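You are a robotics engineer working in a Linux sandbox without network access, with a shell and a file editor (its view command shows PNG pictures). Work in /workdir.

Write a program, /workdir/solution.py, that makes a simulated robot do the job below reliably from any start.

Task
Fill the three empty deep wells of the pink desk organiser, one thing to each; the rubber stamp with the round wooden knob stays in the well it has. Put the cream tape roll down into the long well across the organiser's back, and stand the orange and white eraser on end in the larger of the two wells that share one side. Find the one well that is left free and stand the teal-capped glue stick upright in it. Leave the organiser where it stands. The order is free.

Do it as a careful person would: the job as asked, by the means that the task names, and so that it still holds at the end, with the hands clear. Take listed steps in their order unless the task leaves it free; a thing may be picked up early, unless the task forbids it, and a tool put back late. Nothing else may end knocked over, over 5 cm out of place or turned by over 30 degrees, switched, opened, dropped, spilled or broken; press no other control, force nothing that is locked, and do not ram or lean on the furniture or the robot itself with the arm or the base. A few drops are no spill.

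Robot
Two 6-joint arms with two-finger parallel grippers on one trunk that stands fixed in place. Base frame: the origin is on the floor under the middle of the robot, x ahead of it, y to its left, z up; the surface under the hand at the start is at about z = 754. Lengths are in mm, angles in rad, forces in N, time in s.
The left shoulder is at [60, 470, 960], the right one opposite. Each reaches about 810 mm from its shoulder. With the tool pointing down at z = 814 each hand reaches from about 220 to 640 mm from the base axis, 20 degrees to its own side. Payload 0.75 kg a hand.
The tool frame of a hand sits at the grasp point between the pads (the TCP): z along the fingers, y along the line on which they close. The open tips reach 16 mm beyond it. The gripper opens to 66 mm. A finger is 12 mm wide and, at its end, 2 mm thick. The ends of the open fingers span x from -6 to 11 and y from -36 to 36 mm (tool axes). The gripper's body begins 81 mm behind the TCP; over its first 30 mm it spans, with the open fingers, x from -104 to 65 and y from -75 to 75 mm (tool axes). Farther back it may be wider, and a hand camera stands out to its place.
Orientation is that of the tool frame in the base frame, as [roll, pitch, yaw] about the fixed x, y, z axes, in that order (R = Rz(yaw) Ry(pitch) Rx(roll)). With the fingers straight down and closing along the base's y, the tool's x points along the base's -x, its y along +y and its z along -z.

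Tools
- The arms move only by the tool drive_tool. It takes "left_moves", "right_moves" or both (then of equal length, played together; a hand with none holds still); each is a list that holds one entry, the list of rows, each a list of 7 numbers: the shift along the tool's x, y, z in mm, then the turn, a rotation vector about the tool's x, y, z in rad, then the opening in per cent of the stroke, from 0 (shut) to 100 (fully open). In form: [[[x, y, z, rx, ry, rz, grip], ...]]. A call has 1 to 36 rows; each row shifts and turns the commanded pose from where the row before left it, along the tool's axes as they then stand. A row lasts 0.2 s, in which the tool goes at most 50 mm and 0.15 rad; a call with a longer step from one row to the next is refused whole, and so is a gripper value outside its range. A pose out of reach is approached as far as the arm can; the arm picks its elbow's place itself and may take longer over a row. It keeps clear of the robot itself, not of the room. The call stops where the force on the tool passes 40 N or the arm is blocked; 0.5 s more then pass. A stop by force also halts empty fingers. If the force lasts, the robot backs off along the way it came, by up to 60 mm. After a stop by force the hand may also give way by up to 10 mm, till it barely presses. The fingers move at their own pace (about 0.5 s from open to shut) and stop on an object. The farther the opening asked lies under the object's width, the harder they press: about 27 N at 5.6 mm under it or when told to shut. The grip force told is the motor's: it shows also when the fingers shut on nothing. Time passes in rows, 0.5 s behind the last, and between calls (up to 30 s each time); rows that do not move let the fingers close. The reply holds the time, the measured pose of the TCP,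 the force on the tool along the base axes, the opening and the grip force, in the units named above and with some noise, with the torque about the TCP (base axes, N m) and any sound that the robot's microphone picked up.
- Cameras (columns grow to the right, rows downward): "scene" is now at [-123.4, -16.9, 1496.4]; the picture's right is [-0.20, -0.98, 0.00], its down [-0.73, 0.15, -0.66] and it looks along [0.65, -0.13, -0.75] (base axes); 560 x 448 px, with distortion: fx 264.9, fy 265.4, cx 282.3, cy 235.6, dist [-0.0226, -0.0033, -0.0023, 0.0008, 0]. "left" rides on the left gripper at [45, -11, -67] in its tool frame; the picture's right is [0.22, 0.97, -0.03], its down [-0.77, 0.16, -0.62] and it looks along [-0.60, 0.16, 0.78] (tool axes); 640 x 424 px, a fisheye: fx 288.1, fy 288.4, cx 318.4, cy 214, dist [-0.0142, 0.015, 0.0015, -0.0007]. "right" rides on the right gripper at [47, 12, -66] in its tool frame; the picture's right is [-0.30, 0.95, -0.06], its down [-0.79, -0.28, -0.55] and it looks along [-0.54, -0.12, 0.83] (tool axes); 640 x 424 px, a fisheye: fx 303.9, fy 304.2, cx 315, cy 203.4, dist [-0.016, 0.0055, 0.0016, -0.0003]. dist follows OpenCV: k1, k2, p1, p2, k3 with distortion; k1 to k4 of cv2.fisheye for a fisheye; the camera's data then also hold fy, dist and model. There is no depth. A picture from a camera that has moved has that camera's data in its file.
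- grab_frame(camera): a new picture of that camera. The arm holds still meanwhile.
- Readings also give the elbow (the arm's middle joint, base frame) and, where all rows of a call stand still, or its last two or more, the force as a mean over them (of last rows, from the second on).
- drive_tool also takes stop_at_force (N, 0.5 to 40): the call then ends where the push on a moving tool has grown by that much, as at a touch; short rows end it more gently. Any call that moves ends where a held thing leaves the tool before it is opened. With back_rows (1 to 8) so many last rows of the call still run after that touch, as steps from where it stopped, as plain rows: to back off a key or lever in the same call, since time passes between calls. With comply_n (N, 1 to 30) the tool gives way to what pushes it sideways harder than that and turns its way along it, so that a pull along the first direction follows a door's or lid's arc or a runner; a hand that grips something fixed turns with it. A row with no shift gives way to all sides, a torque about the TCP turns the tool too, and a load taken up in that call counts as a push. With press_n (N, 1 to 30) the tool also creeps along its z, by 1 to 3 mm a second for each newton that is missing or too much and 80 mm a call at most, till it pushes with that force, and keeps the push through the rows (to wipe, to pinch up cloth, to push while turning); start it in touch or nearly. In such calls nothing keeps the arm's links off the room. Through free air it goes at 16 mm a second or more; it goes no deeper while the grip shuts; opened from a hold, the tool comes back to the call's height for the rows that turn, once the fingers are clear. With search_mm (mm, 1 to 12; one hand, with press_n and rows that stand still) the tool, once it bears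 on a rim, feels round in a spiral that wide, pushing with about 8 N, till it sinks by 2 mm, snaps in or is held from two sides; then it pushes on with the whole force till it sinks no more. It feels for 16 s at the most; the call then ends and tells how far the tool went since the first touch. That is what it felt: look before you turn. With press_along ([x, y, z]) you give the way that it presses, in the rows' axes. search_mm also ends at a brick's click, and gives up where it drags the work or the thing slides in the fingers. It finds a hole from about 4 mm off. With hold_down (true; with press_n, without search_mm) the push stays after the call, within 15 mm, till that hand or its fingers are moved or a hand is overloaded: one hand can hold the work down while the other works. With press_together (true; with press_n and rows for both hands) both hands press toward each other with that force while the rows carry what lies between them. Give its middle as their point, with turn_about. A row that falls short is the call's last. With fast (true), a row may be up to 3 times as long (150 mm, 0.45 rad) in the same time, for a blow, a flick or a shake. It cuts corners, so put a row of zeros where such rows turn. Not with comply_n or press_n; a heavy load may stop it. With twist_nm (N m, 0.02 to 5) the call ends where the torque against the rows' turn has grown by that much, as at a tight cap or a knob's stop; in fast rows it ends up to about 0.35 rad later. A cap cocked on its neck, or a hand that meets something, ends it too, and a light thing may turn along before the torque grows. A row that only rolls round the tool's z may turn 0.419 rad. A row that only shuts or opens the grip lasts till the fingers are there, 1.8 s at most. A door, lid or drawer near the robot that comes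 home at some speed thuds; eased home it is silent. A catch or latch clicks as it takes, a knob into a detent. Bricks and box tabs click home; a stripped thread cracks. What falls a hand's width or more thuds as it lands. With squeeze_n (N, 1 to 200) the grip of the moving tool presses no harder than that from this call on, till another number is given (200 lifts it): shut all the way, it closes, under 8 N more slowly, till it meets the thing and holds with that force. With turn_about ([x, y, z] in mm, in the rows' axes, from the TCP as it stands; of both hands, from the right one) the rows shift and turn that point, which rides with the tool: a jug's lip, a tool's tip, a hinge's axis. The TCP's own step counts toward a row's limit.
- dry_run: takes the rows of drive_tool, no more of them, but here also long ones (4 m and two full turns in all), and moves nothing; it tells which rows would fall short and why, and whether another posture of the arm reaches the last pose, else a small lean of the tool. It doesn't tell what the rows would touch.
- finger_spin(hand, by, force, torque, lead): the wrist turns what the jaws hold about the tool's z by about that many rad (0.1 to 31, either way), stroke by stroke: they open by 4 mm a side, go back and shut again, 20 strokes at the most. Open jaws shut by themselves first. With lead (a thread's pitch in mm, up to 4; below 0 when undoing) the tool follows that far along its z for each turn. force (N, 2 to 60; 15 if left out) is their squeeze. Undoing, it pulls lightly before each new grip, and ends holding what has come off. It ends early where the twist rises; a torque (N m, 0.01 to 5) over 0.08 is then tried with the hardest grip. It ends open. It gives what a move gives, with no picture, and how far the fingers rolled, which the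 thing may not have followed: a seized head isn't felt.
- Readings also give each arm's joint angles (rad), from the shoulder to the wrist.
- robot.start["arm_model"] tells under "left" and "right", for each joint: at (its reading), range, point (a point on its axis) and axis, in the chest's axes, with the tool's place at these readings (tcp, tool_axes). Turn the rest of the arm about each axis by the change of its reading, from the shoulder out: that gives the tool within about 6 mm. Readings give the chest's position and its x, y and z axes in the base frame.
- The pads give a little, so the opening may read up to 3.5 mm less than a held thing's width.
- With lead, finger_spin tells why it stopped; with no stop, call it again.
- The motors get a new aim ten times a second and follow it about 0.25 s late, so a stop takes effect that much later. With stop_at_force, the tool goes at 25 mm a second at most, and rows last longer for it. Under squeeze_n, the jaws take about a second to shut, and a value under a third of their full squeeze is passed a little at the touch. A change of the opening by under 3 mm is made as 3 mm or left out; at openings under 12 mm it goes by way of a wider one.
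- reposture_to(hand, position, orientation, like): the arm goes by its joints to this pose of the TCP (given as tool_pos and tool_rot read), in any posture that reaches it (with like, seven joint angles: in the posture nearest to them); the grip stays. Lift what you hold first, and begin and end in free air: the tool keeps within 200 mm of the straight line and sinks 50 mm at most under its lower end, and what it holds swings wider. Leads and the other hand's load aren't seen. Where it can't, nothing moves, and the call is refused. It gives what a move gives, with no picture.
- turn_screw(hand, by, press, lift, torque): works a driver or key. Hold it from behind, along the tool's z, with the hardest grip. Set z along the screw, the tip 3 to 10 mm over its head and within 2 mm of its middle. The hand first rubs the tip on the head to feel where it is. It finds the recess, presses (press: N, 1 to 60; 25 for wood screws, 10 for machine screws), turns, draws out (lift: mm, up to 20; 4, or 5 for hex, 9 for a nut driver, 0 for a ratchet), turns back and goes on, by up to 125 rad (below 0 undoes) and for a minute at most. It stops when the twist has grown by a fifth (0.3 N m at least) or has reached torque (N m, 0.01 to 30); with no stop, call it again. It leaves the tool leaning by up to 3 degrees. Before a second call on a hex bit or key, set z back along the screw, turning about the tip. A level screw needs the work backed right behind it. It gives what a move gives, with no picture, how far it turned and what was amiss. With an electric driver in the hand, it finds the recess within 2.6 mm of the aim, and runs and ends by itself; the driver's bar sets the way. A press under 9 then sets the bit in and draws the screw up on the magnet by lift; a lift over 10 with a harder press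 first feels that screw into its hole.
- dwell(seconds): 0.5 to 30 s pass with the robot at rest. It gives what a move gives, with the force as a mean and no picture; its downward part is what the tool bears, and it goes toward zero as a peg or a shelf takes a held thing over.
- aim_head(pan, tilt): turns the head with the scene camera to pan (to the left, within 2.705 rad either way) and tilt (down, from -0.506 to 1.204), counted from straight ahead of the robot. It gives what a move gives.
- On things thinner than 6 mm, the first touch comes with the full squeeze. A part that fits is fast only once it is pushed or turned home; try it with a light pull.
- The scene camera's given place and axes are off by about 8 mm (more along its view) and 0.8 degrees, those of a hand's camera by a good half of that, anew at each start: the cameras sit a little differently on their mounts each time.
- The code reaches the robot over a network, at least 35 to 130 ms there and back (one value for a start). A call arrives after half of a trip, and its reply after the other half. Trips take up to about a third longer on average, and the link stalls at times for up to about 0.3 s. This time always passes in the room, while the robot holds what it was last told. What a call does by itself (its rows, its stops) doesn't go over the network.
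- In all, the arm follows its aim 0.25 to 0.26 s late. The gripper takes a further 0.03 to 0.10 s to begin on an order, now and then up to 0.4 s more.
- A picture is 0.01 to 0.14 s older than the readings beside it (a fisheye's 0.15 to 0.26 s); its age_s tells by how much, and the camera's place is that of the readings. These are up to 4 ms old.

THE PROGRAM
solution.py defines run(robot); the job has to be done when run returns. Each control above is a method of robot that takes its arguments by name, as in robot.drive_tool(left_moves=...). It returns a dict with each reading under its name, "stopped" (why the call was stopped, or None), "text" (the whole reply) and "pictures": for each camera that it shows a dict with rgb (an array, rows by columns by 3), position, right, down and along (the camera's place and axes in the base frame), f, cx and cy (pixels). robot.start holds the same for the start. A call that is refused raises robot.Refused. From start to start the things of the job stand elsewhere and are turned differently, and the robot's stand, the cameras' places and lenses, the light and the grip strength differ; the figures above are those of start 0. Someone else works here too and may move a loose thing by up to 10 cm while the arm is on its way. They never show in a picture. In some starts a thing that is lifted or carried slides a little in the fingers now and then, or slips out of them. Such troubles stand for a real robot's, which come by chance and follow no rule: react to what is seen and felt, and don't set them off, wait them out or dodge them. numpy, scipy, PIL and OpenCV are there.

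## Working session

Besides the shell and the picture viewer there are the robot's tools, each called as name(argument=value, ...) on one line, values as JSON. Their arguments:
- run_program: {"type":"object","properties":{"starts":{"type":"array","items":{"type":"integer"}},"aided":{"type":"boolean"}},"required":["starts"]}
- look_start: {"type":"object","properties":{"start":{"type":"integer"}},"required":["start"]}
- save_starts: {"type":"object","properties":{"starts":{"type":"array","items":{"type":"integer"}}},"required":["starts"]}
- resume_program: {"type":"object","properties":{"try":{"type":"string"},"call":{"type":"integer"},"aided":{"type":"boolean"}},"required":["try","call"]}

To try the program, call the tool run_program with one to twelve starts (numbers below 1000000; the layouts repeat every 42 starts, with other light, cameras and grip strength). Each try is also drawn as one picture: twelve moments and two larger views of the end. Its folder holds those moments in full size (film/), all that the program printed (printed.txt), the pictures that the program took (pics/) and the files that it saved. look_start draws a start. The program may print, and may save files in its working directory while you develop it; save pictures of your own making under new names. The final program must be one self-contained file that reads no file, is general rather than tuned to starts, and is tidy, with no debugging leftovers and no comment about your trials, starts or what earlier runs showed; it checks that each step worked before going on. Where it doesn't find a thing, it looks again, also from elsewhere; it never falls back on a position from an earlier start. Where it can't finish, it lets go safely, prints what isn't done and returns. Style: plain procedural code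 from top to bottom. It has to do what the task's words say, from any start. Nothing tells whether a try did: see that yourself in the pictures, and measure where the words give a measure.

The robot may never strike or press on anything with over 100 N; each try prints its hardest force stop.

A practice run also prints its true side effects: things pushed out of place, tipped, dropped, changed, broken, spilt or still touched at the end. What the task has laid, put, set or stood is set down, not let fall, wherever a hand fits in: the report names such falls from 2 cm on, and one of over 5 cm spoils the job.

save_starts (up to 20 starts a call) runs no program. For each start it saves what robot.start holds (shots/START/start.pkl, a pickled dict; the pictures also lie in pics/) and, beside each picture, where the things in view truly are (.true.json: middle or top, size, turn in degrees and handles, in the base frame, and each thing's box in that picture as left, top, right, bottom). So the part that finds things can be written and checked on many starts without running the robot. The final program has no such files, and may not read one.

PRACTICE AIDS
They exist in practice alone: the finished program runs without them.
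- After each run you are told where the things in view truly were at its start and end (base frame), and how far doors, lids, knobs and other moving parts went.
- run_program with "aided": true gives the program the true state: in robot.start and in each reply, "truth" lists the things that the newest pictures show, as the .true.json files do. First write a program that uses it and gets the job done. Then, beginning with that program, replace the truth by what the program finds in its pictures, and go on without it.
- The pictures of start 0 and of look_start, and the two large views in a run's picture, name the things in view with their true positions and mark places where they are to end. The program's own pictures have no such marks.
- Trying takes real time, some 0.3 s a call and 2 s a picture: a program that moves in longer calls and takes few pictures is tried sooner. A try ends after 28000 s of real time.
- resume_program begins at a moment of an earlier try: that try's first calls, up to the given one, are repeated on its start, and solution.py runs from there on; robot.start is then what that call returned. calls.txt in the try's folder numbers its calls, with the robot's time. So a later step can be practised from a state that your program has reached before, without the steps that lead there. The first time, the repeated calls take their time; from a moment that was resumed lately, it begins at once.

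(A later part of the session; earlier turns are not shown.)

```bash
cd /workdir && cat src/c_vision.py
```

```text
# ------------------------------------------------------------------ cameras

def given_camera_pose(picture):
    pose = shift(picture['position'])
    axes = np.array([picture['right'], picture['down'], picture['along']], float).T
    pose[:3, :3] = Rotation.from_matrix(axes).as_matrix()
    return pose


def radial_terms(k, a, b):
    """The scale and the two offsets of the plain lens model at (a, b)."""
    r2 = np.minimum(a * a + b * b, 4.0)
    return (1 + r2 * (k[0] + r2 * (k[1] + r2 * k[4])),
            2 * k[2] * a * b + k[3] * (r2 + 2 * a * a), k[2] * (r2 + 2 * b * b) + 2 * k[3] * a * b)


def project(picture, points):
    """Pixels of points given in the camera's frame."""
    k = picture['dist']
    x, y, z = np.moveaxis(points, -1, 0)
    if picture['model'] == 'fisheye':
        radius = np.maximum(np.hypot(x, y), 1e-9)
        angle = np.arctan2(radius, z)
        scale = angle * np.polyval([*k[3::-1], 1], np.minimum(angle, 1.4) ** 2) / radius
        a, b = x * scale, y * scale
    else:
        a, b = x / np.maximum(z, 1), y / np.maximum(z, 1)
        scale, da, db = radial_terms(k, a, b)
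        a, b = a * scale + da, b * scale + db
    return np.stack([picture['f'] * a + picture['cx'], picture['fy'] * b + picture['cy']], -1)


def rays(picture, pixels):
    """Unit directions, in the camera's frame, of pixels."""
    k = picture['dist']
    x = (pixels[..., 0] - picture['cx']) / picture['f']
    y = (pixels[..., 1] - picture['cy']) / picture['fy']
    if picture['model'] == 'fisheye':
        angle = radius = np.maximum(np.hypot(x, y), 1e-9)
        for _ in range(12):
            angle = (angle + radius / np.polyval([*k[3::-1], 1], np.minimum(angle, 1.4) ** 2)) / 2
        return np.stack([x / radius * np.sin(angle), y / radius * np.sin(angle), np.cos(angle)], -1)
    a, b = x, y
    for _ in range(12):
        scale, da, db = radial_terms(k, a, b)
        a, b = (x - da) / scale, (y - db) / scale
    return unit(np.stack([a, b, np.ones_like(a)], -1))


def on_level(camera, directions, height):
    """Where rays of a camera meet a level plane; rays that rise end far away."""
    directions = directions @ camera[:3, :3].T
    return camera[:3, 3] + directions * ((height - camera[2, 3]) / np.minimum(directions[..., 2:], -1e-3))


def sample(image, pixels, outside=np.nan):
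    return map_coordinates(image, [pixels[..., 1], pixels[..., 0]], order=1, cval=outside, output=float)


def edge_normals(picture, pose, points, directions):
    """Pixels of points on a model's edges, and the edges' normals in the picture."""
    pixels = project(picture, apply(pose, points))
    along = unit(project(picture, apply(pose, points + directions)) - pixels)
    return pixels, along[:, ::-1] * [-1, 1]


def profiles(image, pixels, normals, steps):
    """The image across each edge point, averaged a little along the edge."""
    across = pixels[:, None] + normals[:, None] * steps[:, None]
    along = (normals[:, ::-1] * [1, -1])[:, None]
    return np.mean([sample(image, across + along * k) for k in (-1.5, -0.5, 0.5, 1.5)], 0)


def hull_mask(picture, corners, grow=0):
    """The part of the picture that the convex hull of a few corners (camera frame) covers."""
    mask = np.zeros(picture['rgb'].shape[:2], np.uint8)
    between = np.linspace(corners[:, None], corners[None], 7).reshape(-1, 3)
    between = between[between[:, 2] > 0]
    if len(between) > 2:
        cv2.fillConvexPoly(mask, cv2.convexHull(project(picture, between).round().astype(np.int32)), 1)
    return grown(mask, grow)


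def grown(mask, pixels):
    return cv2.dilate(mask.astype(np.uint8), np.ones((2 * pixels + 1, 2 * pixels + 1), np.uint8)) > 0


# ------------------------------------------------------------------ seeing the fingers

def finger_outline(opening):
    """Points on the open fingers' outline, its direction there and a way into the finger."""
    points, directions, inward = [], [], []
    for side in (-1, 1):
        corners = finger_corners(np.linspace(2, 34, 12), opening, side)
        for edge in (corners[0], corners[3]):
            points.append(edge)
            directions.append(np.tile(unit(edge[1] - edge[0]), (12, 1)))
            inward.append(corners.mean(0) - edge)
        points.append(grid(np.linspace(0, 6.7, 5), [side * opening / 2], [TIP_Z]))
        directions.append(np.tile([1, 0, 0], (5, 1)))
        inward.append(np.tile([0, 3 * side, 0], (5, 1)))
    return np.vstack(points), np.vstack(directions), np.vstack(inward)


def fit_mount(picture, mount, opening):
    """The camera's pose in the tool frame, from the fingers' outline, and how many points agree."""
    points, directions, inward = finger_outline(opening)
    grey = gaussian_filter(picture['rgb'].mean(2), 0.7)

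    def outward(pose):
        pixels, normals = edge_normals(picture, inverse(pose), points, directions)
        away = pixels - project(picture, apply(inverse(pose), points + inward))
        return pixels, normals * np.sign((away * normals).sum(1))[:, None]

    normals = outward(mount)[1]
    offsets = grid(np.arange(-12, 13), np.arange(-12, 13), np.arange(-18, 19, 2))
    tried = project(picture, apply(inverse(mount), points) - offsets[:, None])
    level = gaussian_filter(np.log(grey + 25), 1.0)
    contrast = np.nan_to_num(sample(level, tried + 2.5 * normals) - sample(level, tried - 2.5 * normals))
    error = np.r_[offsets[np.clip(contrast, -0.5, 0.5).mean(1).argmax()], 0, 0, 0]
    spread = np.array([3, 3, 5, 0.005, 0.005, 0.005])
    for reach in (5, 2.5):
        pixels, normals = outward(mount @ from_vector(error))
        steps = np.arange(-reach - 1, reach + 1.01, 0.125)
        profile = profiles(grey, pixels, normals, steps)
        rise = np.nan_to_num(profile[:, 16:] - profile[:, :-16])
        found, clear = pixels + normals * steps[8:-8][rise.argmax(1), None], rise.max(1) > 12

        def misfit(vector):
            moved = project(picture, apply(inverse(mount @ from_vector(vector)), points))
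            return np.r_[((moved - found) * normals).sum(1)[clear] / 0.3, vector / spread]

        result = least_squares(misfit, error, loss='cauchy', f_scale=2.5, x_scale=spread)
        error = result.x
    return mount @ from_vector(error), int((np.abs(result.fun[:-6]) < 2).sum())


def finger_mask(picture, mount, opening):
    """The part of a hand camera's picture that its own fingers cover."""
    mask = np.zeros(picture['rgb'].shape[:2], bool)
    for side, depths in itertools.product((-1, 1), ([0, 25], [25, 49], [49, 62], [62, 85])):
        corners = finger_corners(depths, opening, side).reshape(-1, 3)
        mask |= hull_mask(picture, apply(inverse(mount), corners), 3)
    return mask


# ------------------------------------------------------------------ seeing the organiser

def rim_image(picture):
    """An image in which the rims stand out from both the desk and the wells."""
    rgb = picture['rgb'].astype(np.float32)
    return rgb[..., 0] - 0.55 * rgb[..., 1]


def search_rims(picture, pose, span=60):
    """A rough pose of the organiser (camera frame), slid and turned onto the bright lines."""
    image = rim_image(picture)
    smooth = gaussian_filter(picture['rgb'].astype(np.float32), (1.5, 1.5, 0))
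    reddish = smooth[..., 0] > 1.15 * smooth[..., 1] + 4
    if not reddish.any():
        return pose
    xx, xy, yy = [gaussian_filter(image, 1.8, order=order) / (0.04 * np.median(image[reddish]))
                  for order in ((0, 2), (1, 1), (2, 0))]
    lines = []
    for angle in np.arange(8) * np.pi / 8:
        c, s = np.cos(angle), np.sin(angle)
        ridge = (np.clip(-(c * c * xx + 2 * c * s * xy + s * s * yy), 0, 1) * reddish).astype(np.float32)
        lines.append(np.pad(cv2.blur(cv2.dilate(ridge, np.ones((3, 3))), (3, 3)), 2 * span))
    best, middle = -1.0, apply(pose, [[0, 0, RIM_HEIGHT]])[0]
    for angle, farther in grid(np.radians(np.arange(-12, 13, 2)), np.linspace(-0.07, 0.07, 5)):
        tried = shift(farther * middle) @ pose @ turn('z', angle)
        pixels, normals = edge_normals(picture, tried, RIM[::2], RIM_DIRECTION[::2])
        kinds = np.round(np.arctan2(normals[:, 1], normals[:, 0]) * 8 / np.pi).astype(int) % 8
        votes = np.zeros((2 * span + 1, 2 * span + 1), np.float32)
        for (u, v), kind in zip(pixels.round().astype(int), kinds):
            if -span <= u < image.shape[1] + span and -span <= v < image.shape[0] + span:
                votes += lines[kind][v + span:v + 3 * span + 1, u + span:u + 3 * span + 1]
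        if votes.max() > best:
            best, chosen = votes.max(), tried
            target = pixels + np.unravel_index(votes.argmax(), votes.shape)[::-1] - span

    def misfit(vector):
        moved = project(picture, apply(from_vector(vector) @ chosen, RIM[::2]))
        return np.r_[(moved - target).ravel() / 10, vector[:3] / 8]

    return from_vector(least_squares(misfit, np.zeros(6), x_scale=[1, 1, 1, 0.01, 0.01, 0.01]).x) @ chosen


def fit_rims(picture, pose, hidden):
    """The organiser's exact pose in the camera frame, or None if its rims aren't where they should be."""
    image = gaussian_filter(rim_image(picture), 0.7)
    for reach in (7, 3, 3):
        pixels, normals = edge_normals(picture, pose, RIM, RIM_DIRECTION)
        in_view = sample(hidden.astype(float), pixels, 1.0) == 0
        stride = np.clip(0.7 * picture['f'] / length(apply(pose, RIM)), 0.8, 2.5)[:, None]
        steps = np.arange(-reach - 4, reach + 4.01, 0.25)
        profile = profiles(image, pixels, normals * stride, steps)
        middle, before, after = profile[:, 16:-16], profile[:, :-32], profile[:, 32:]
        height = np.nan_to_num(middle - np.maximum(before, after) / 2 - (before + after) / 4, nan=-1)
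        peak = np.nan_to_num(middle - (profile[:, 6:-26] + profile[:, 26:-6]) / 2, nan=-1)
        near = np.abs(np.arange(height.shape[1]) - height.argmax(1)[:, None]) <= 6
        found = pixels + normals * stride * steps[16:-16][np.where(near, peak, -9).argmax(1), None]
        clear = in_view & (height.max(1) > 4)
        if clear.sum() < 40:
            return None

        def misfit(vector):
            moved = project(picture, apply(pose @ about([0, 0, RIM_HEIGHT], from_vector(vector)), RIM))
            return ((moved - found) * normals / stride).sum(1)[clear]

        result = least_squares(misfit, np.zeros(6), loss='cauchy', f_scale=reach / 6,
                               x_scale=[1, 1, 1, 0.01, 0.01, 0.01])
        pose = pose @ about([0, 0, RIM_HEIGHT], from_vector(result.x))
    agreeing = (np.abs(result.fun) < 0.8).sum()
    return pose if agreeing >= max(50, 0.65 * in_view.sum()) else None


# ------------------------------------------------------------------ seeing the loose things

def tints(picture):
    """How much redder, yellower and lighter than the desk each pixel is, as logarithms."""
    rgb = cv2.GaussianBlur(picture['rgb'].astype(np.float32), (0, 0), 1.0) + 4
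    darkest = rgb.min(2)
    logs = np.log(rgb / np.median(rgb[darkest >= np.percentile(darkest, 75)], 0))
    red, yellow, light = logs[..., 0] - logs[..., 1], logs[..., 1] - logs[..., 2], logs[..., 1]
    grey = ((np.abs(red) < 0.08) & (np.abs(yellow) < 0.11) & (light > -0.6)).astype(np.float32)
    return red, yellow - cv2.blur(yellow * grey, (121, 121)) / (cv2.blur(grey, (121, 121)) + 0.02), light


def colour_mask(view, name):
    red, yellow, light = view['tints']
    if name == 'organiser':
        return (red > 0.17) & (yellow < 0.08 + 0.4 * red) & (light > -2.2)
    if name == 'glue stick':
        return (red < -0.3) & (yellow > -0.3) & (light > -1.8)
    if name == 'tape roll':
        return (yellow > 0.06 + 0.5 * np.maximum(red - 0.05, 0)) & (red > -0.04) & (red < 0.22) & (light > -1.0)
    orange = yellow > 0.05 + 0.36 * np.minimum(red, 0.7)
    return (red > 0.22) & (orange | ~view['organiser']) & (light > -2.0)


def blobs(mask, least):
    """The connected parts of a mask that have at least so many pixels, the largest first."""
    mask = cv2.morphologyEx(mask.astype(np.uint8), cv2.MORPH_CLOSE, np.ones((3, 3), np.uint8))
    count, labels, stats, _ = cv2.connectedComponentsWithStats(mask)
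    order = sorted(range(1, count), key=lambda label: -stats[label, cv2.CC_STAT_AREA])
    return [labels == label for label in order[:8] if stats[label, cv2.CC_STAT_AREA] >= least]


def outline_rays(view, blob):
    """Rays through a blob's outline, moved onto the sharpest change of colour next to it."""
    contour = max(cv2.findContours(blob.astype(np.uint8), cv2.RETR_EXTERNAL, cv2.CHAIN_APPROX_NONE)[0], key=len)
    filled = cv2.drawContours(np.zeros(blob.shape, np.float32), [contour], 0, 1.0, -1)
    pixels = contour[::1 + len(contour) // 160, 0]
    pixels = pixels[~view['hidden'][pixels[:, 1], pixels[:, 0]]].astype(float)
    slopes = np.gradient(cv2.GaussianBlur(filled, (0, 0), 2.5))[::-1]
    normals = -unit(np.stack([sample(slope, pixels, 0) for slope in slopes], -1))
    steps = np.arange(-3, 3.51, 0.25)
    rgb = cv2.GaussianBlur(view['picture']['rgb'].astype(np.float32), (0, 0), 0.6)
    profile = np.stack([profiles(rgb[..., c], pixels, normals, steps) for c in range(3)], -1)
    change = profile[:, 6:] - profile[:, :-6]
    change = length(change - 0.6 * change.mean(2, keepdims=True))
    whole = np.isfinite(change).all(1)
    return rays(view['picture'], (pixels + normals * steps[3:-3][np.nan_to_num(change).argmax(1), None])[whole])


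def hull_misfit(outline, points):
    """The angle by which each ray passes outside the convex hull of points (camera frame)."""
    middle = unit(points.mean(0))
    flat = points / (points @ middle)[:, None]
    hull = points[cv2.convexHull(flat[:, :2].astype(np.float32) * 1000, returnPoints=False)[:, 0]]
    normals = unit(np.cross(hull, np.roll(hull, 1, 0)))
    return (outline @ (normals * -np.sign(normals @ middle)[:, None]).T).max(1)


def outline_misfit(name, outline, pose):
    """The angle from each ray to the nearest border of the thing's colour, at a pose in the camera frame."""
    eye = -pose[:3, 3] @ pose[:3, :3]
    misfits = np.array([np.ones(len(outline))] + [hull_misfit(outline, apply(pose, points))
                                                  for points, faces in COLOURED[name]
                                                  if (eye - points[0]) @ faces >= 0])
    return misfits[np.abs(misfits).argmin(0), np.arange(len(outline))]


def fit_outline(view, name, outline, pose_at, spread):
    """Fits the numbers of pose_at, which gives the thing's pose in the camera frame, to its outline.

    Each number is expected near 0, within its spread. Gives the pose and a cost that is near 0 for
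    a perfect fit and 1 or more for none.
    """
    spread, scale = np.asarray(spread, float), view['picture']['f']

    def misfit(numbers, soft):
        off = outline_misfit(name, outline, pose_at(numbers)) * scale
        return np.r_[np.sign(off) * soft * np.sqrt(np.log1p((off / soft) ** 2)), 1.5 * numbers / spread]

    numbers = np.zeros(len(spread))
    for soft in (5.0, 0.7):
        numbers = least_squares(misfit, numbers, args=(soft,), x_scale=spread, max_nfev=20, ftol=1e-3).x
    pose = pose_at(numbers)
    off = outline_misfit(name, outline, pose) * scale
    return pose, np.mean(off ** 2 / (off ** 2 + 1.5))


def hull_area(pixels):
    return cv2.contourArea(cv2.convexHull(pixels.astype(np.float32)))


def white_end_contrast(view, pose):
    """How much lighter the lying eraser's white end is than the shadow round it, if it has this pose."""
    flat = np.abs(pose[2, :3]) < 0.5
    border = np.vstack([grid([-1, 1], [-1, 1], np.linspace(0.45, 0.9, 5)), grid([-0.4, 0.4], [-0.4, 0.4], [1])])
    top = np.where(flat, border * (HALF['eraser'] - 2.5), pose[2, :3] * HALF['eraser'])
    foot = np.where(flat, border * (HALF['eraser'] + 1.5), -pose[2, :3] * HALF['eraser'])
    light = np.where(view['hidden'], np.nan, view['tints'][2])
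    contrast = sample(light, pixels_of(view, apply(pose, top))) - sample(light, pixels_of(view, apply(pose, foot)))
    return np.clip(np.nan_to_num(contrast, nan=0.1), -0.4, 0.4).mean()


def pixels_of(view, points):
    return project(view['picture'], apply(inverse(view['camera']), points))


def find_on_desk(view, name, level, mask, before):
    """The pose of a thing that rests on a level and shows in the mask of its colour, or None.

    It is taken to rest on the same face as in the pose before, unless another fits clearly better.
    """
    to_camera = inverse(view['camera'])
    middle_before = apply(resting(name, before, level), COLOURED_POINTS[name])[:, 2].mean()
    best, least = None, 0.6
    for blob in blobs(mask, 12):
        pixels, outline = np.argwhere(blob)[:, ::-1], outline_rays(view, blob)
        if len(outline) < 10:
            continue
        whole = not (blob & view['hidden']).any()
        direction, area = rays(view['picture'], pixels.mean(0)), hull_area(pixels) + len(outline) / 2
        for rank, rest in enumerate(RESTS[name]):
            looks_round = rank == 0 and name in ('glue stick', 'tape roll')
            guesses = resting(name, turn('z', np.arange(1 if looks_round else 24) * np.pi / 12) @ rest, level)
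            middles = apply(guesses, COLOURED_POINTS[name]).mean(1)
            guesses = shift(on_level(view['camera'], direction, middles[0, 2]) - middles) @ guesses
            rough = [np.abs(outline_misfit(name, outline, to_camera @ guess)).mean() for guess in guesses]
            for guess in guesses[np.argmin(rough) % 12::12]:
                if not 0.25 < area / hull_area(pixels_of(view, apply(guess, COLOURED_POINTS[name]))) < 1.8:
                    continue
                pose, cost = fit_outline(view, name, outline, lambda n: to_camera @ slid(guess, n),
                                         [20, 20, 0.001 if looks_round else 1])
                pose = view['camera'] @ pose
                filled = area / hull_area(pixels_of(view, apply(pose, COLOURED_POINTS[name])))
                cost += max(0, (0.75 if whole else 0.45) - filled)
                cost += (0.06 + 100 / area) * (abs(middles[0, 2] - middle_before) > 3)
                if name == 'eraser' and rank < 2:
                    cost += 0.1 - min(white_end_contrast(view, pose), 0.15)
                if cost < least:
                    best, least = pose, cost
    return best
```

```bash
cd /workdir && cat src/d_clear.py src/e_motion.py
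```

```text
# ------------------------------------------------------------------ reaching and keeping clear

JOINT_LOW = np.array([-2.9, -1.7, 0.52, -1.6, 0.35, -2.95])
JOINT_HIGH = np.array([2.9, 1.18, 2.9, 1.6, 2.13, 2.95])
PARKED = np.array([0.3, -0.5, 1.8, 0.0, 1.75, 0.3])
ASIDE = np.array([0.0, 0.1, 1.3, 0.0, 1.85, 0.0])


def box_points(low, high):
    """Points spread over the faces of a box."""
    points = grid(*[np.linspace(a, b, int((b - a) / 31) + 2) for a, b in zip(low, high)])
    return points[((points == low) | (points == high)).any(1)]


# The gripper's rail, motor, camera and wrist in the tool frame, and the forearm in its own frame.
BODY = np.vstack([box_points([-40, -76, -100], [28, 76, -72]), box_points([-104, -26, -140], [-44, 26, -81]),
                  box_points([45, -28, -111], [70, 28, -62]), rings([(42, z) for z in (-130, -165, -200, -230)], 8)])
FOREARM_POINTS = apply(turn('y', -QUARTER), rings([(32, z) for z in np.linspace(25, FOREARM, 11)], 6))
PLATFORM = grid([-400, 185], [-600, 600], [835])
ARM_BASE = grid([-80, 80], [-80, 80], [40])
DIVIDER = grid([-9, 9], [-5, 700], [215])


def true_pose(arm, joints):
    """Where the tool really is at these joint readings."""
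    return shift(arm['errors'][6:]) @ nominal_pose(arm['hand'], joints + arm['errors'][:6])


def joints_for(arm, pose):
    return nominal_joints(arm['hand'], shift(-arm['errors'][6:]) @ pose) - arm['errors'][:6]


def joint_room(joints):
    """The least angle that is left to a joint's limit; below 0 the pose is out of reach."""
    return np.minimum(joints - JOINT_LOW, JOINT_HIGH - joints).min(-1)


def strain(joints):
    """A cost for postures near a limit, with a stretched elbow or with a twisted forearm."""
    room = joint_room(joints)
    return (np.where(room > 0, 40 * np.maximum(0.12 - room, 0), np.inf)
            + 8 * np.maximum(0.95 - joints[..., 2], 0) + 4 * np.maximum(np.abs(joints[..., 3]) - 0.7, 0))


def finger_points(opening, spacing=12):
    """Points along the fingers' edges and under their carriages, in the tool frame."""
    depths = np.arange(0, 62, spacing)
    return np.vstack([finger_corners(depths, opening, side).reshape(-1, 3) for side in (-1, 1)]
                     + [grid([-40, -6, 27], side * (opening / 2 + np.array([0, 27])), [-55]) for side in (-1, 1)])


def obstacles(cell, arm, apart_from=None):
    """The corner points of all that an arm has to keep off, but for the desk."""
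    found = [PLATFORM] + [SHOULDER[hand] + ARM_BASE for hand in HANDS]
    found += [apply(true_pose(other, other['joints']), BODY) for other in cell['arms'] if other is not arm]
    found += [apply(pose, SURFACE[name]) for name, pose in cell['things'].items() if name != apart_from]
    found += [apply(cell[name], points) for name, points in (('organiser', ORGANISER_BOX), ('divider', DIVIDER))
              if name in cell]
    return found


def gap_to(obstacle_list, points):
    """The least distance of each set of points from upright boxes round the obstacles."""
    x, y, z = np.ascontiguousarray(np.moveaxis(points, -1, 0), np.float32)
    least = np.full(x.shape[:-1], np.inf)
    for corners in obstacle_list:
        (mx, my), (long, wide), angle = cv2.minAreaRect(corners[:, :2].astype(np.float32))
        c, s = float(np.cos(np.radians(angle))), float(np.sin(np.radians(angle)))
        beside = np.maximum(np.abs(c * x + s * y - (c * mx + s * my)) - long / 2,
                            np.abs(c * y - s * x - (c * my - s * mx)) - wide / 2)
        least = np.minimum(least, np.maximum(beside, z - float(corners[:, 2].max())).min(-1))
    return least


def arm_gap(arm, joints, tool_points, obstacle_list):
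    """How far the forearm, the gripper's body and more points of the tool stay from the obstacles."""
    gaps, tool_points = [], np.vstack([tool_points, BODY])
    for part in np.array_split(joints.reshape(-1, 6), 1 + joints.size // 1500):
        forearm = apply(forearm_pose(arm['hand'], part + arm['errors'][:6]), FOREARM_POINTS) + arm['errors'][6:]
        gaps.append(gap_to(obstacle_list, np.concatenate([apply(true_pose(arm, part), tool_points), forearm], 1)))
    return np.concatenate(gaps).reshape(joints.shape[:-1])


def desk_slab(cell, height=0):
    return grid([-2000, 2000], [-2000, 2000], [cell['desk'] + height])


def free_path(cell, arm, goal):
    """A short, smooth way through joint space that keeps well off everything, or None."""
    points = finger_points(arm['opening'])
    if arm['holds']:
        points = np.vstack([points, apply(arm['held at'], SURFACE[arm['holds']])])
    obstacle_list = obstacles(cell, arm) + [desk_slab(cell)]
    share = np.linspace(0, 1, 33)[:, None]
    straight, bulges = np.linspace(arm['joints'], goal, 33), 4 * share * (1 - share) * np.c_[1 - share, share]
    chance, detour = np.random.default_rng(0), np.zeros((2, 6))
    for count, scale in ((1, 0), (80, 0.5), (60, 0.3), (40, 0.15), (80, 0.5), (60, 0.2)):
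        detours = detour + chance.normal(0, 1, (count, 2, 6)) * np.linspace(0, scale, count)[:, None, None]
        paths = straight + bulges @ detours
        gaps = arm_gap(arm, paths, points, obstacle_list)
        wanted = np.minimum(gaps[:, :1] + 80 * length(paths - paths[:, :1]),
                            gaps[:, -1:] + 80 * length(paths - paths[:, -1:]))
        short = np.maximum(np.minimum(wanted, 35 + arm['doubt']) - gaps, 0).max(1)
        beyond = np.maximum(np.minimum(joint_room(straight), 0) - joint_room(paths), 0).max(1)
        best = np.argmin(short + 1000 * beyond + 8 * length(np.diff(paths, axis=1)).sum(1))
        detour = detours[best]
        if short[best] < 5:
            break
    return paths[best] if gaps[best].min() > min(8 + arm['doubt'], *gaps[best, [0, -1]] - 2) else None


# ------------------------------------------------------------------ moving

# A joint stays behind its command by about PLAY, and the shoulder sags the more the farther it reaches.
PLAY = np.array([0.002, 0.016, 0.006, 0.002, 0.003, 0.003])
SAG_PER_MM = np.array([0, 9e-5, 0, 0, 0, 0])


def read_pose(reply, hand):
    pose = shift(reply[hand + '_tool_pos'])
    pose[:3, :3] = Rotation.from_euler('xyz', reply[hand + '_tool_rot']).as_matrix()
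    return pose


def note_readings(arm, reply):
    arm['joints'] = nominal_joints(arm['hand'], read_pose(reply, arm['hand']))
    arm['opening'] = reply[arm['hand'] + '_grip_width']


def new_arm(start, hand):
    mount = inverse(read_pose(start, hand)) @ given_camera_pose(start['pictures'][hand])
    arm = {'hand': hand, 'given mount': mount, 'mount': mount, 'errors': np.zeros(9), 'doubt': 30.0,
           'sightings': [], 'way': np.zeros(6), 'play': PLAY, 'grip': 100.0, 'holds': None}
    note_readings(arm, start)
    arm['command'] = arm['joints']
    return arm


def send(cell, arm, commands):
    """Drives through commanded joint angles, and tells whether the robot got through them."""
    poses = nominal_pose(arm['hand'], np.vstack([arm['command'], commands]))
    rows = np.c_[to_vector(inverse(poses[:-1]) @ poses[1:]), np.full(len(commands), arm['grip'])]
    for part in np.array_split(np.arange(len(rows)), -(-len(rows) // 36)):
        reply = cell['robot'].drive_tool(**{arm['hand'] + '_moves': [rows[part].tolist()]})
        note_readings(arm, reply)
        arm['command'] = commands[part[-1]]
        if reply['stopped']:
            arm['command'], arm['way'] = arm['joints'], np.zeros(6)
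        if arm['holds'] and arm['opening'] < 5:
            raise RuntimeError('the %s slipped out of the fingers' % arm['holds'])
        if reply['stopped']:
            return False
    return True


def follow(cell, arm, path, speed):
    """Moves along joint readings, easing in and out, with commands that make up for play and sag.

    The path begins at the present readings. At speed 1 a row goes 30 mm or turns by 0.11 rad, but
    less with a stretched arm, whose friction shows as a large force.
    """
    poses = nominal_pose(arm['hand'], path)
    steps = to_vector(inverse(poses[:-1]) @ poses[1:])
    effort = np.max([length(steps[:, :3]) / 30, length(steps[:, 3:]) / 0.11,
                     np.abs(np.diff(path, axis=0)).max(1) / 0.13], 0)
    along = np.r_[0, np.cumsum(effort * np.interp(path[1:, 2], [0.7, 1.1], [1.8, 1]) + 1e-9)]
    count = int(along[-1] / speed) + 4
    pace = np.minimum(np.minimum(np.arange(count), np.arange(count)[::-1]) + 1, 4)
    marks = np.r_[0, np.cumsum(pace)] / pace.sum() * along[-1]
    path = np.stack([np.interp(marks, along, joint) for joint in path.T], 1)
    ways = [arm['way']]
    for step in np.diff(path, axis=0):
        ways.append(np.clip(ways[-1] + step / 0.0005, -1, 1))
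    gripper = apply(nominal_pose(arm['hand'], path), [[0, 0, -130]])[:, 0]
    lead = path + arm['play'] * ways - length((gripper - SHOULDER[arm['hand']])[:, :2])[:, None] * SAG_PER_MM
    arm['way'] = ways[-1]
    return send(cell, arm, (arm['command'] + lead - lead[0])[[*range(1, count + 1), count]])


def tip_offsets(arm, joints):
    """How points round the fingertips would move on going to other joint readings."""
    points = [[0, 0, TIP_Z], [0, 30, 0], [0, -30, 0], [0, 0, 70]]
    moves = apply(nominal_pose(arm['hand'], joints), points) - apply(nominal_pose(arm['hand'], arm['joints']), points)
    return moves.reshape(np.shape(joints)[:-1] + (12,)) / 2


def settle(cell, arm, joints, tolerance):
    """Corrects what is left of a move. Joints move in small jerks, so as few as possible are used."""
    for attempt in range(6):
        off = tip_offsets(arm, joints)
        if length(off) < tolerance * (1 + attempt / 6):
            return
        if length(off) > tolerance + 4 and attempt > 2:
            break
        effects, choices = tip_offsets(arm, arm['joints'] + np.eye(6) / 1000).T * 1000, []
        for used in grid(*[[0, 1]] * 6)[1:]:
            step = used * np.linalg.solve((effects * used).T @ (effects * used) + 60 * np.eye(6), used * (off @ effects))
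            choices.append((length(effects @ step - off) + 0.1 * used.sum() + 0.15 * (step * arm['way'] < 0).sum(), step))
        aim, way = arm['joints'] + min(choices, key=lambda choice: choice[0])[1], arm['way']
        if follow(cell, arm, np.array([arm['joints'], aim]), 0.4):
            arm['play'] = np.clip(arm['play'] + 0.1 * (arm['way'] - way) * (aim - arm['joints']), 0, 1.5 * PLAY)
    if length(tip_offsets(arm, joints)) > tolerance + 4:
        raise RuntimeError('the %s hand is held up' % arm['hand'])


def travel(cell, arm, joints, tolerance=30):
    """Goes through free air to these joint readings; after a stop it goes on more slowly."""
    for speed in (1.0, 0.5, 0.3):
        path = free_path(cell, arm, joints)
        if path is not None and follow(cell, arm, path, speed):
            return settle(cell, arm, joints, tolerance)
    raise RuntimeError('the %s arm has no free way' % arm['hand'])


def glide(cell, arm, pose, tolerance):
    """Takes the tool slowly along a straight line to a pose."""
    for speed in (0.25, 0.12):
        here = true_pose(arm, arm['joints'])
        way = to_vector(inverse(here) @ pose)
        path = joints_for(arm, np.array([here @ from_vector(way * share) for share in np.linspace(0, 1, 13)]))
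        if follow(cell, arm, path, speed):
            break
    settle(cell, arm, path[-1], tolerance)


def park(cell, apart_from=None):
    for arm in cell['arms']:
        if arm is not apart_from and length(tip_offsets(arm, PARKED)) > 40:
            travel(cell, arm, PARKED)


def set_opening(cell, arm, opening):
    arm['grip'] = float(np.clip(100 * opening / STROKE, 0, 100))
    send(cell, arm, np.tile(arm['command'], (3, 1)))
```

```bash
cd /workdir && cat src/f_survey.py
```

```text
# ------------------------------------------------------------------ looking

USUAL_DESK_HEIGHT = 754.0
MAP_AXIS = np.arange(-450, 451, 2.5)
ERROR_SPREAD = np.array([0.012, 0.01, 0.014, 0.035, 0.025, 0.03, 5, 5, 5])


def place_view(cell, view, camera):
    """Gives a view its camera's pose, and with it the part of the picture that the organiser covers."""
    view['camera'], view['organiser'] = camera, np.zeros_like(view['hidden'])
    if 'organiser' in cell:
        view['organiser'] = hull_mask(view['picture'], apply(inverse(camera) @ cell['organiser'], ORGANISER_BOX), 3)


def arms_mask(cell, picture, camera):
    """The part of the head's picture that the arms cover."""
    mask, cube = np.zeros(picture['rgb'].shape[:2], bool), grid([-25, 25], [-25, 25], [-25, 25])
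    for arm in cell['arms']:
        elbow, wrist = apply(forearm_pose(arm['hand'], arm['joints']), [[-FOREARM, 0, 0], [0, 0, 0]])
        gripper = apply(true_pose(arm, arm['joints']), grid([-40, 60], [-70, 70], [-WRIST_TO_TCP, 25]))
        for part in ((SHOULDER[arm['hand']] + cube, elbow + 2 * cube), (elbow + cube, wrist + cube), (gripper,)):
            mask |= hull_mask(picture, apply(inverse(camera), np.vstack(part)))
    return mask


def take_view(cell, arm=None):
    """A picture from an arm's camera, or from the head's, with all that is known about it."""
    source = arm['hand'] if arm else 'scene'
    picture = cell['robot'].grab_frame(camera=source)['pictures'][source]
    view, camera = {'picture': picture, 'tints': tints(picture)}, given_camera_pose(picture)
    red, _, light = view['tints']
    black = (light < -1.3) & (np.abs(red) < 0.15)
    view['hidden'] = grown(np.pad(black[1:-1, 1:-1], 1, constant_values=True), 2)
    if arm:
        if arm['mount'] is arm['given mount']:
            mount, agreeing = fit_mount(picture, arm['mount'], arm['opening'])
            if agreeing >= 45:
                arm['mount'] = mount
        view['robot'] = finger_mask(picture, arm['mount'], arm['opening'])
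        view['hidden'] |= view['robot']
        view['joints'] = nominal_joints(source, camera @ inverse(arm['given mount']))
        camera = true_pose(arm, view['joints']) @ arm['mount']
    else:
        view['robot'] = arms_mask(cell, picture, camera)
    place_view(cell, view, camera)
    return view


def viewpoints(cell, arm, target, distance):
    """Joint readings at which the camera sees a point from at least so far, and a cost for each."""
    chance, count, eye = cell['chance'], 4000, arm['mount'][:3, 3]
    farther = 280 * chance.random((count, 1)) ** 2
    poses = (shift(target) @ turn('z', chance.uniform(-np.pi, np.pi, count))
             @ turn('y', np.pi + chance.uniform(0, 1.1, count)) @ turn('z', chance.uniform(-np.pi, np.pi, count))
             @ shift(-eye - unit([0, 0, 55] - eye) * (distance + farther)))
    joints, eyes = joints_for(arm, poses), apply(poses, [eye])[:, 0]
    slant = 1 - unit(eyes - target)[:, 2]
    costs = strain(joints) + 6 * slant + 30 * np.maximum(slant - 0.25, 0) + farther[:, 0] / 100
    in_the_way = [corners for corners in obstacles(cell, arm) if gap_to([corners], target[None]) > 5]
    good = (costs < 16) & (gap_to(in_the_way, np.linspace(eyes, target, 20, axis=1)[:, :-2]) > 12)
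    floor = desk_slab(cell, 100 if 'divider' in cell else DIVIDER[0, 2])
    good[good] = arm_gap(arm, joints[good], finger_points(STROKE), obstacles(cell, arm) + [floor]) > 20 + arm['doubt']
    if not good.any():
        raise RuntimeError('the %s hand cannot look there' % arm['hand'])
    return joints[good], costs[good]


# ------------------------------------------------------------------ surveying the desk

def shows_near(view, centre, radius):
    """The part of a picture that shows the level of a point within some distance of it."""
    rows, columns = view['hidden'].shape
    pixels = np.stack(np.meshgrid(np.arange(1.5, columns, 4), np.arange(1.5, rows, 4)), -1)
    near = length(on_level(view['camera'], rays(view['picture'], pixels), centre[2]) - centre) < radius
    return cv2.resize(near.astype(np.uint8), (columns, rows)) > 0


def spot_organiser(cell, view):
    """The organiser's rough pose in the head's picture, or None. Its light tray tells front from back."""
    mask = colour_mask(view, 'organiser') & shows_near(view, [0, 0, cell['desk'] + 50], 1250)
    pose = find_on_desk(view, 'organiser', cell['desk'], mask, np.eye(4))
    if pose is None:
        return None
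    ways = pose @ turn('z', [0, np.pi])
    tray = pixels_of(view, apply(ways, grid(np.linspace(-35, 35, 8), np.linspace(-60, -35, 4), [TRAY_WALL_HEIGHT])))
    return ways[sample(view['tints'][2], tray, -1).mean(1).argmax()]


def note_things(cell, view, names):
    """Notes where the view shows these things on the desk, and gives the names of those that it shows."""
    around, seen = shows_near(view, apply(cell['organiser'], [[0, -120, 40]])[0], 480), []
    for name in names:
        before = cell['things'].get(name, RESTS[name][0])
        pose = find_on_desk(view, name, cell['desk'], colour_mask(view, name) & around, before)
        if pose is not None and gap_to([apply(cell['organiser'], ORGANISER_BOX)], pose[None, :3, 3]) > 0:
            cell['things'][name] = pose
            seen.append(name)
    return seen


def desk_map(cell, views):
    """How light the desk is round the organiser, seen from above; rows go along the organiser's x."""
    points, layers = apply(cell['organiser'], grid(MAP_AXIS, MAP_AXIS, [0])), []
    for view in views:
        pixels = pixels_of(view, points)
        light = sample(np.where(view['robot'] | view['organiser'], np.nan, view['tints'][2]), pixels)
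        central = (length(points - cell['organiser'][:3, 3]) < MAP_AXIS[-10])
        central &= unit(apply(inverse(view['camera']), points))[:, 2] > 0.55
        layers.append(np.where(central, np.exp(light), np.nan))
    return np.ma.median(np.ma.masked_invalid(layers), 0).filled(0).reshape(len(MAP_AXIS), -1).astype(np.float32)


def note_divider(cell, views):
    """Maps the desk, and finds the white divider at the far end of the dark gap between two desks."""
    cell['map'] = desk_map(cell, views)
    middle, best = len(MAP_AXIS) // 2, 5.0
    for angle in np.arange(-45, 45, 0.5):
        turned = cv2.warpAffine(cell['map'], cv2.getRotationMatrix2D((middle, middle), -angle, 1), cell['map'].shape)
        turned = cv2.blur(turned, (3, 5))
        beside = np.minimum(np.roll(turned, 7, 0), np.roll(turned, -7, 0))
        darker = ((beside > 0.4) & (cv2.erode(turned, np.ones((9, 9))) > 0)) * np.clip(1 - turned / (beside + 0.01), 0, 1)
        total = np.cumsum(darker - 0.27, 1)
        run_up = total - np.minimum.accumulate(total, 1)
        if run_up.max() > best:
            best, (row, column) = run_up.max(), np.unravel_index(run_up.argmax(), run_up.shape)
            cell['divider'] = (cell['organiser'] @ turn('z', np.radians(angle))
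                               @ shift([MAP_AXIS[row], MAP_AXIS[column], 0]))


def look_over_desk(cell):
    """Finds all roughly with the head, which turns till it has the organiser, clear of the arms."""
    first_aim = cell['robot'].start['head pan, tilt']
    for count, aim in enumerate([first_aim, first_aim, (0.0, 0.85), (0.9, 0.7), (-0.9, 0.7), (1.7, 0.7), (-1.7, 0.7)]):
        if count == 1:
            for arm in cell['arms']:
                travel(cell, arm, ASIDE)
        cell['robot'].aim_head(pan=aim[0], tilt=aim[1])
        view = take_view(cell)
        pose = spot_organiser(cell, view)
        if pose is None:
            continue
        covered = view['robot'][hull_mask(view['picture'], apply(inverse(view['camera']) @ pose, ORGANISER_BOX))]
        if count or covered.mean() < 0.15:
            cell['organiser'] = pose
            place_view(cell, view, view['camera'])
            note_things(cell, view, NAMES)
            note_divider(cell, [view])
            return view
    raise RuntimeError('the organiser is nowhere in view')


def sight_organiser(cell, view):
    """The organiser's exact pose in a hand camera's frame, or None."""
    picture, to_camera = view['picture'], inverse(view['camera'])
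    seen = fit_rims(picture, search_rims(picture, to_camera @ cell['organiser']), view['hidden'])
    if seen is None:
        spotted = spot_organiser(cell, view)
        if spotted is not None:
            seen = fit_rims(picture, search_rims(picture, to_camera @ spotted), view['hidden'])
    return seen


def fit_errors(cell):
    """Fits the organiser's pose and the errors of the arms' readings to all sightings of the organiser."""
    def misfit(numbers):
        organiser = shift([0, 0, numbers[3]]) @ slid(cell['organiser'], numbers)
        parts = []
        for arm, errors in zip(cell['arms'], numbers[4:].reshape(2, 9)):
            parts.append(errors / ERROR_SPREAD)
            for joints, seen in arm['sightings']:
                off = inverse(organiser) @ true_pose({**arm, 'errors': errors}, joints) @ arm['mount'] @ seen
                parts.append(to_vector(about([0, 0, -RIM_HEIGHT], off)) / [0.6, 0.6, 0.6, 0.006, 0.006, 0.003])
        return np.concatenate(parts)

    numbers = np.concatenate([np.zeros(4)] + [arm['errors'] for arm in cell['arms']])
    numbers = least_squares(misfit, numbers, loss='soft_l1', f_scale=2.5,
                            x_scale=np.r_[10, 10, 0.05, 10, ERROR_SPREAD, ERROR_SPREAD]).x
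    cell['organiser'] = shift([0, 0, numbers[3]]) @ slid(cell['organiser'], numbers)
    cell['desk'] = cell['organiser'][2, 3]
    for arm, errors in zip(cell['arms'], numbers[4:].reshape(2, 9)):
        arm['errors'] = errors


def calibrate(cell, arm):
    """Looks at the organiser from several sides, to learn where it is and where the tool truly is."""
    park(cell, arm)
    views = []
    for _ in range(16):
        rim = apply(cell['organiser'], [[0, -20, RIM_HEIGHT]])[0]
        joints, costs = viewpoints(cell, arm, rim, 190 if arm['sightings'] else 280)
        novelty = [length((joints - view['joints']) * [3, 2, 1, 2, 2, 0.7]) for view in views]
        travel(cell, arm, joints[np.argmin(costs + 0.5 * length(joints - arm['joints']) - 3 * np.min(novelty or [0], 0))])
        views.append(take_view(cell, arm))
        seen = sight_organiser(cell, views[-1])
        if seen is not None:
            arm['sightings'].append((views[-1]['joints'], seen))
            fit_errors(cell)
            arm['doubt'] = 15.0
        if len(arm['sightings']) >= 7 and arm['mount'] is not arm['given mount']:
            arm['doubt'] = 0.0
            return
    raise RuntimeError('the %s hand gets no clear view of the organiser' % arm['hand'])


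def look_at(cell, arm, target, distance=200):
    """Takes the hand's camera over a point, and gives its view from there."""
    if arm['doubt']:
        calibrate(cell, arm)
    park(cell, arm)
    joints, costs = viewpoints(cell, arm, target, distance)
    travel(cell, arm, joints[np.argmin(costs + length(joints - arm['joints']))])
    return take_view(cell, arm)


def nearest_arm(cell, point):
    return min(cell['arms'], key=lambda arm: length(point - SHOULDER[arm['hand']]) + 3 * arm['doubt'])


def survey(cell):
    """Finds the organiser, the desk's height, the divider and, as far as they show, the things."""
    for arm in cell['arms']:
        travel(cell, arm, PARKED)
    head_view = look_over_desk(cell)
    arm = nearest_arm(cell, apply(cell['organiser'], [[-75, -50, 0]])[0])
    calibrate(cell, arm)
    spotted = spot_organiser(cell, head_view)
    if spotted is not None:
        place_view(cell, head_view, shift((cell['organiser'] - spotted)[:3, 3]) @ head_view['camera'])
    views = [head_view]
    note_divider(cell, views)
    if 'divider' in cell:
        views += [look_at(cell, arm, point, 320) for point in apply(cell['divider'], [[40, -60, 0], [60, -120, 0]])]
        note_divider(cell, views)
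    for view in views:
        note_things(cell, view, NAMES)
```

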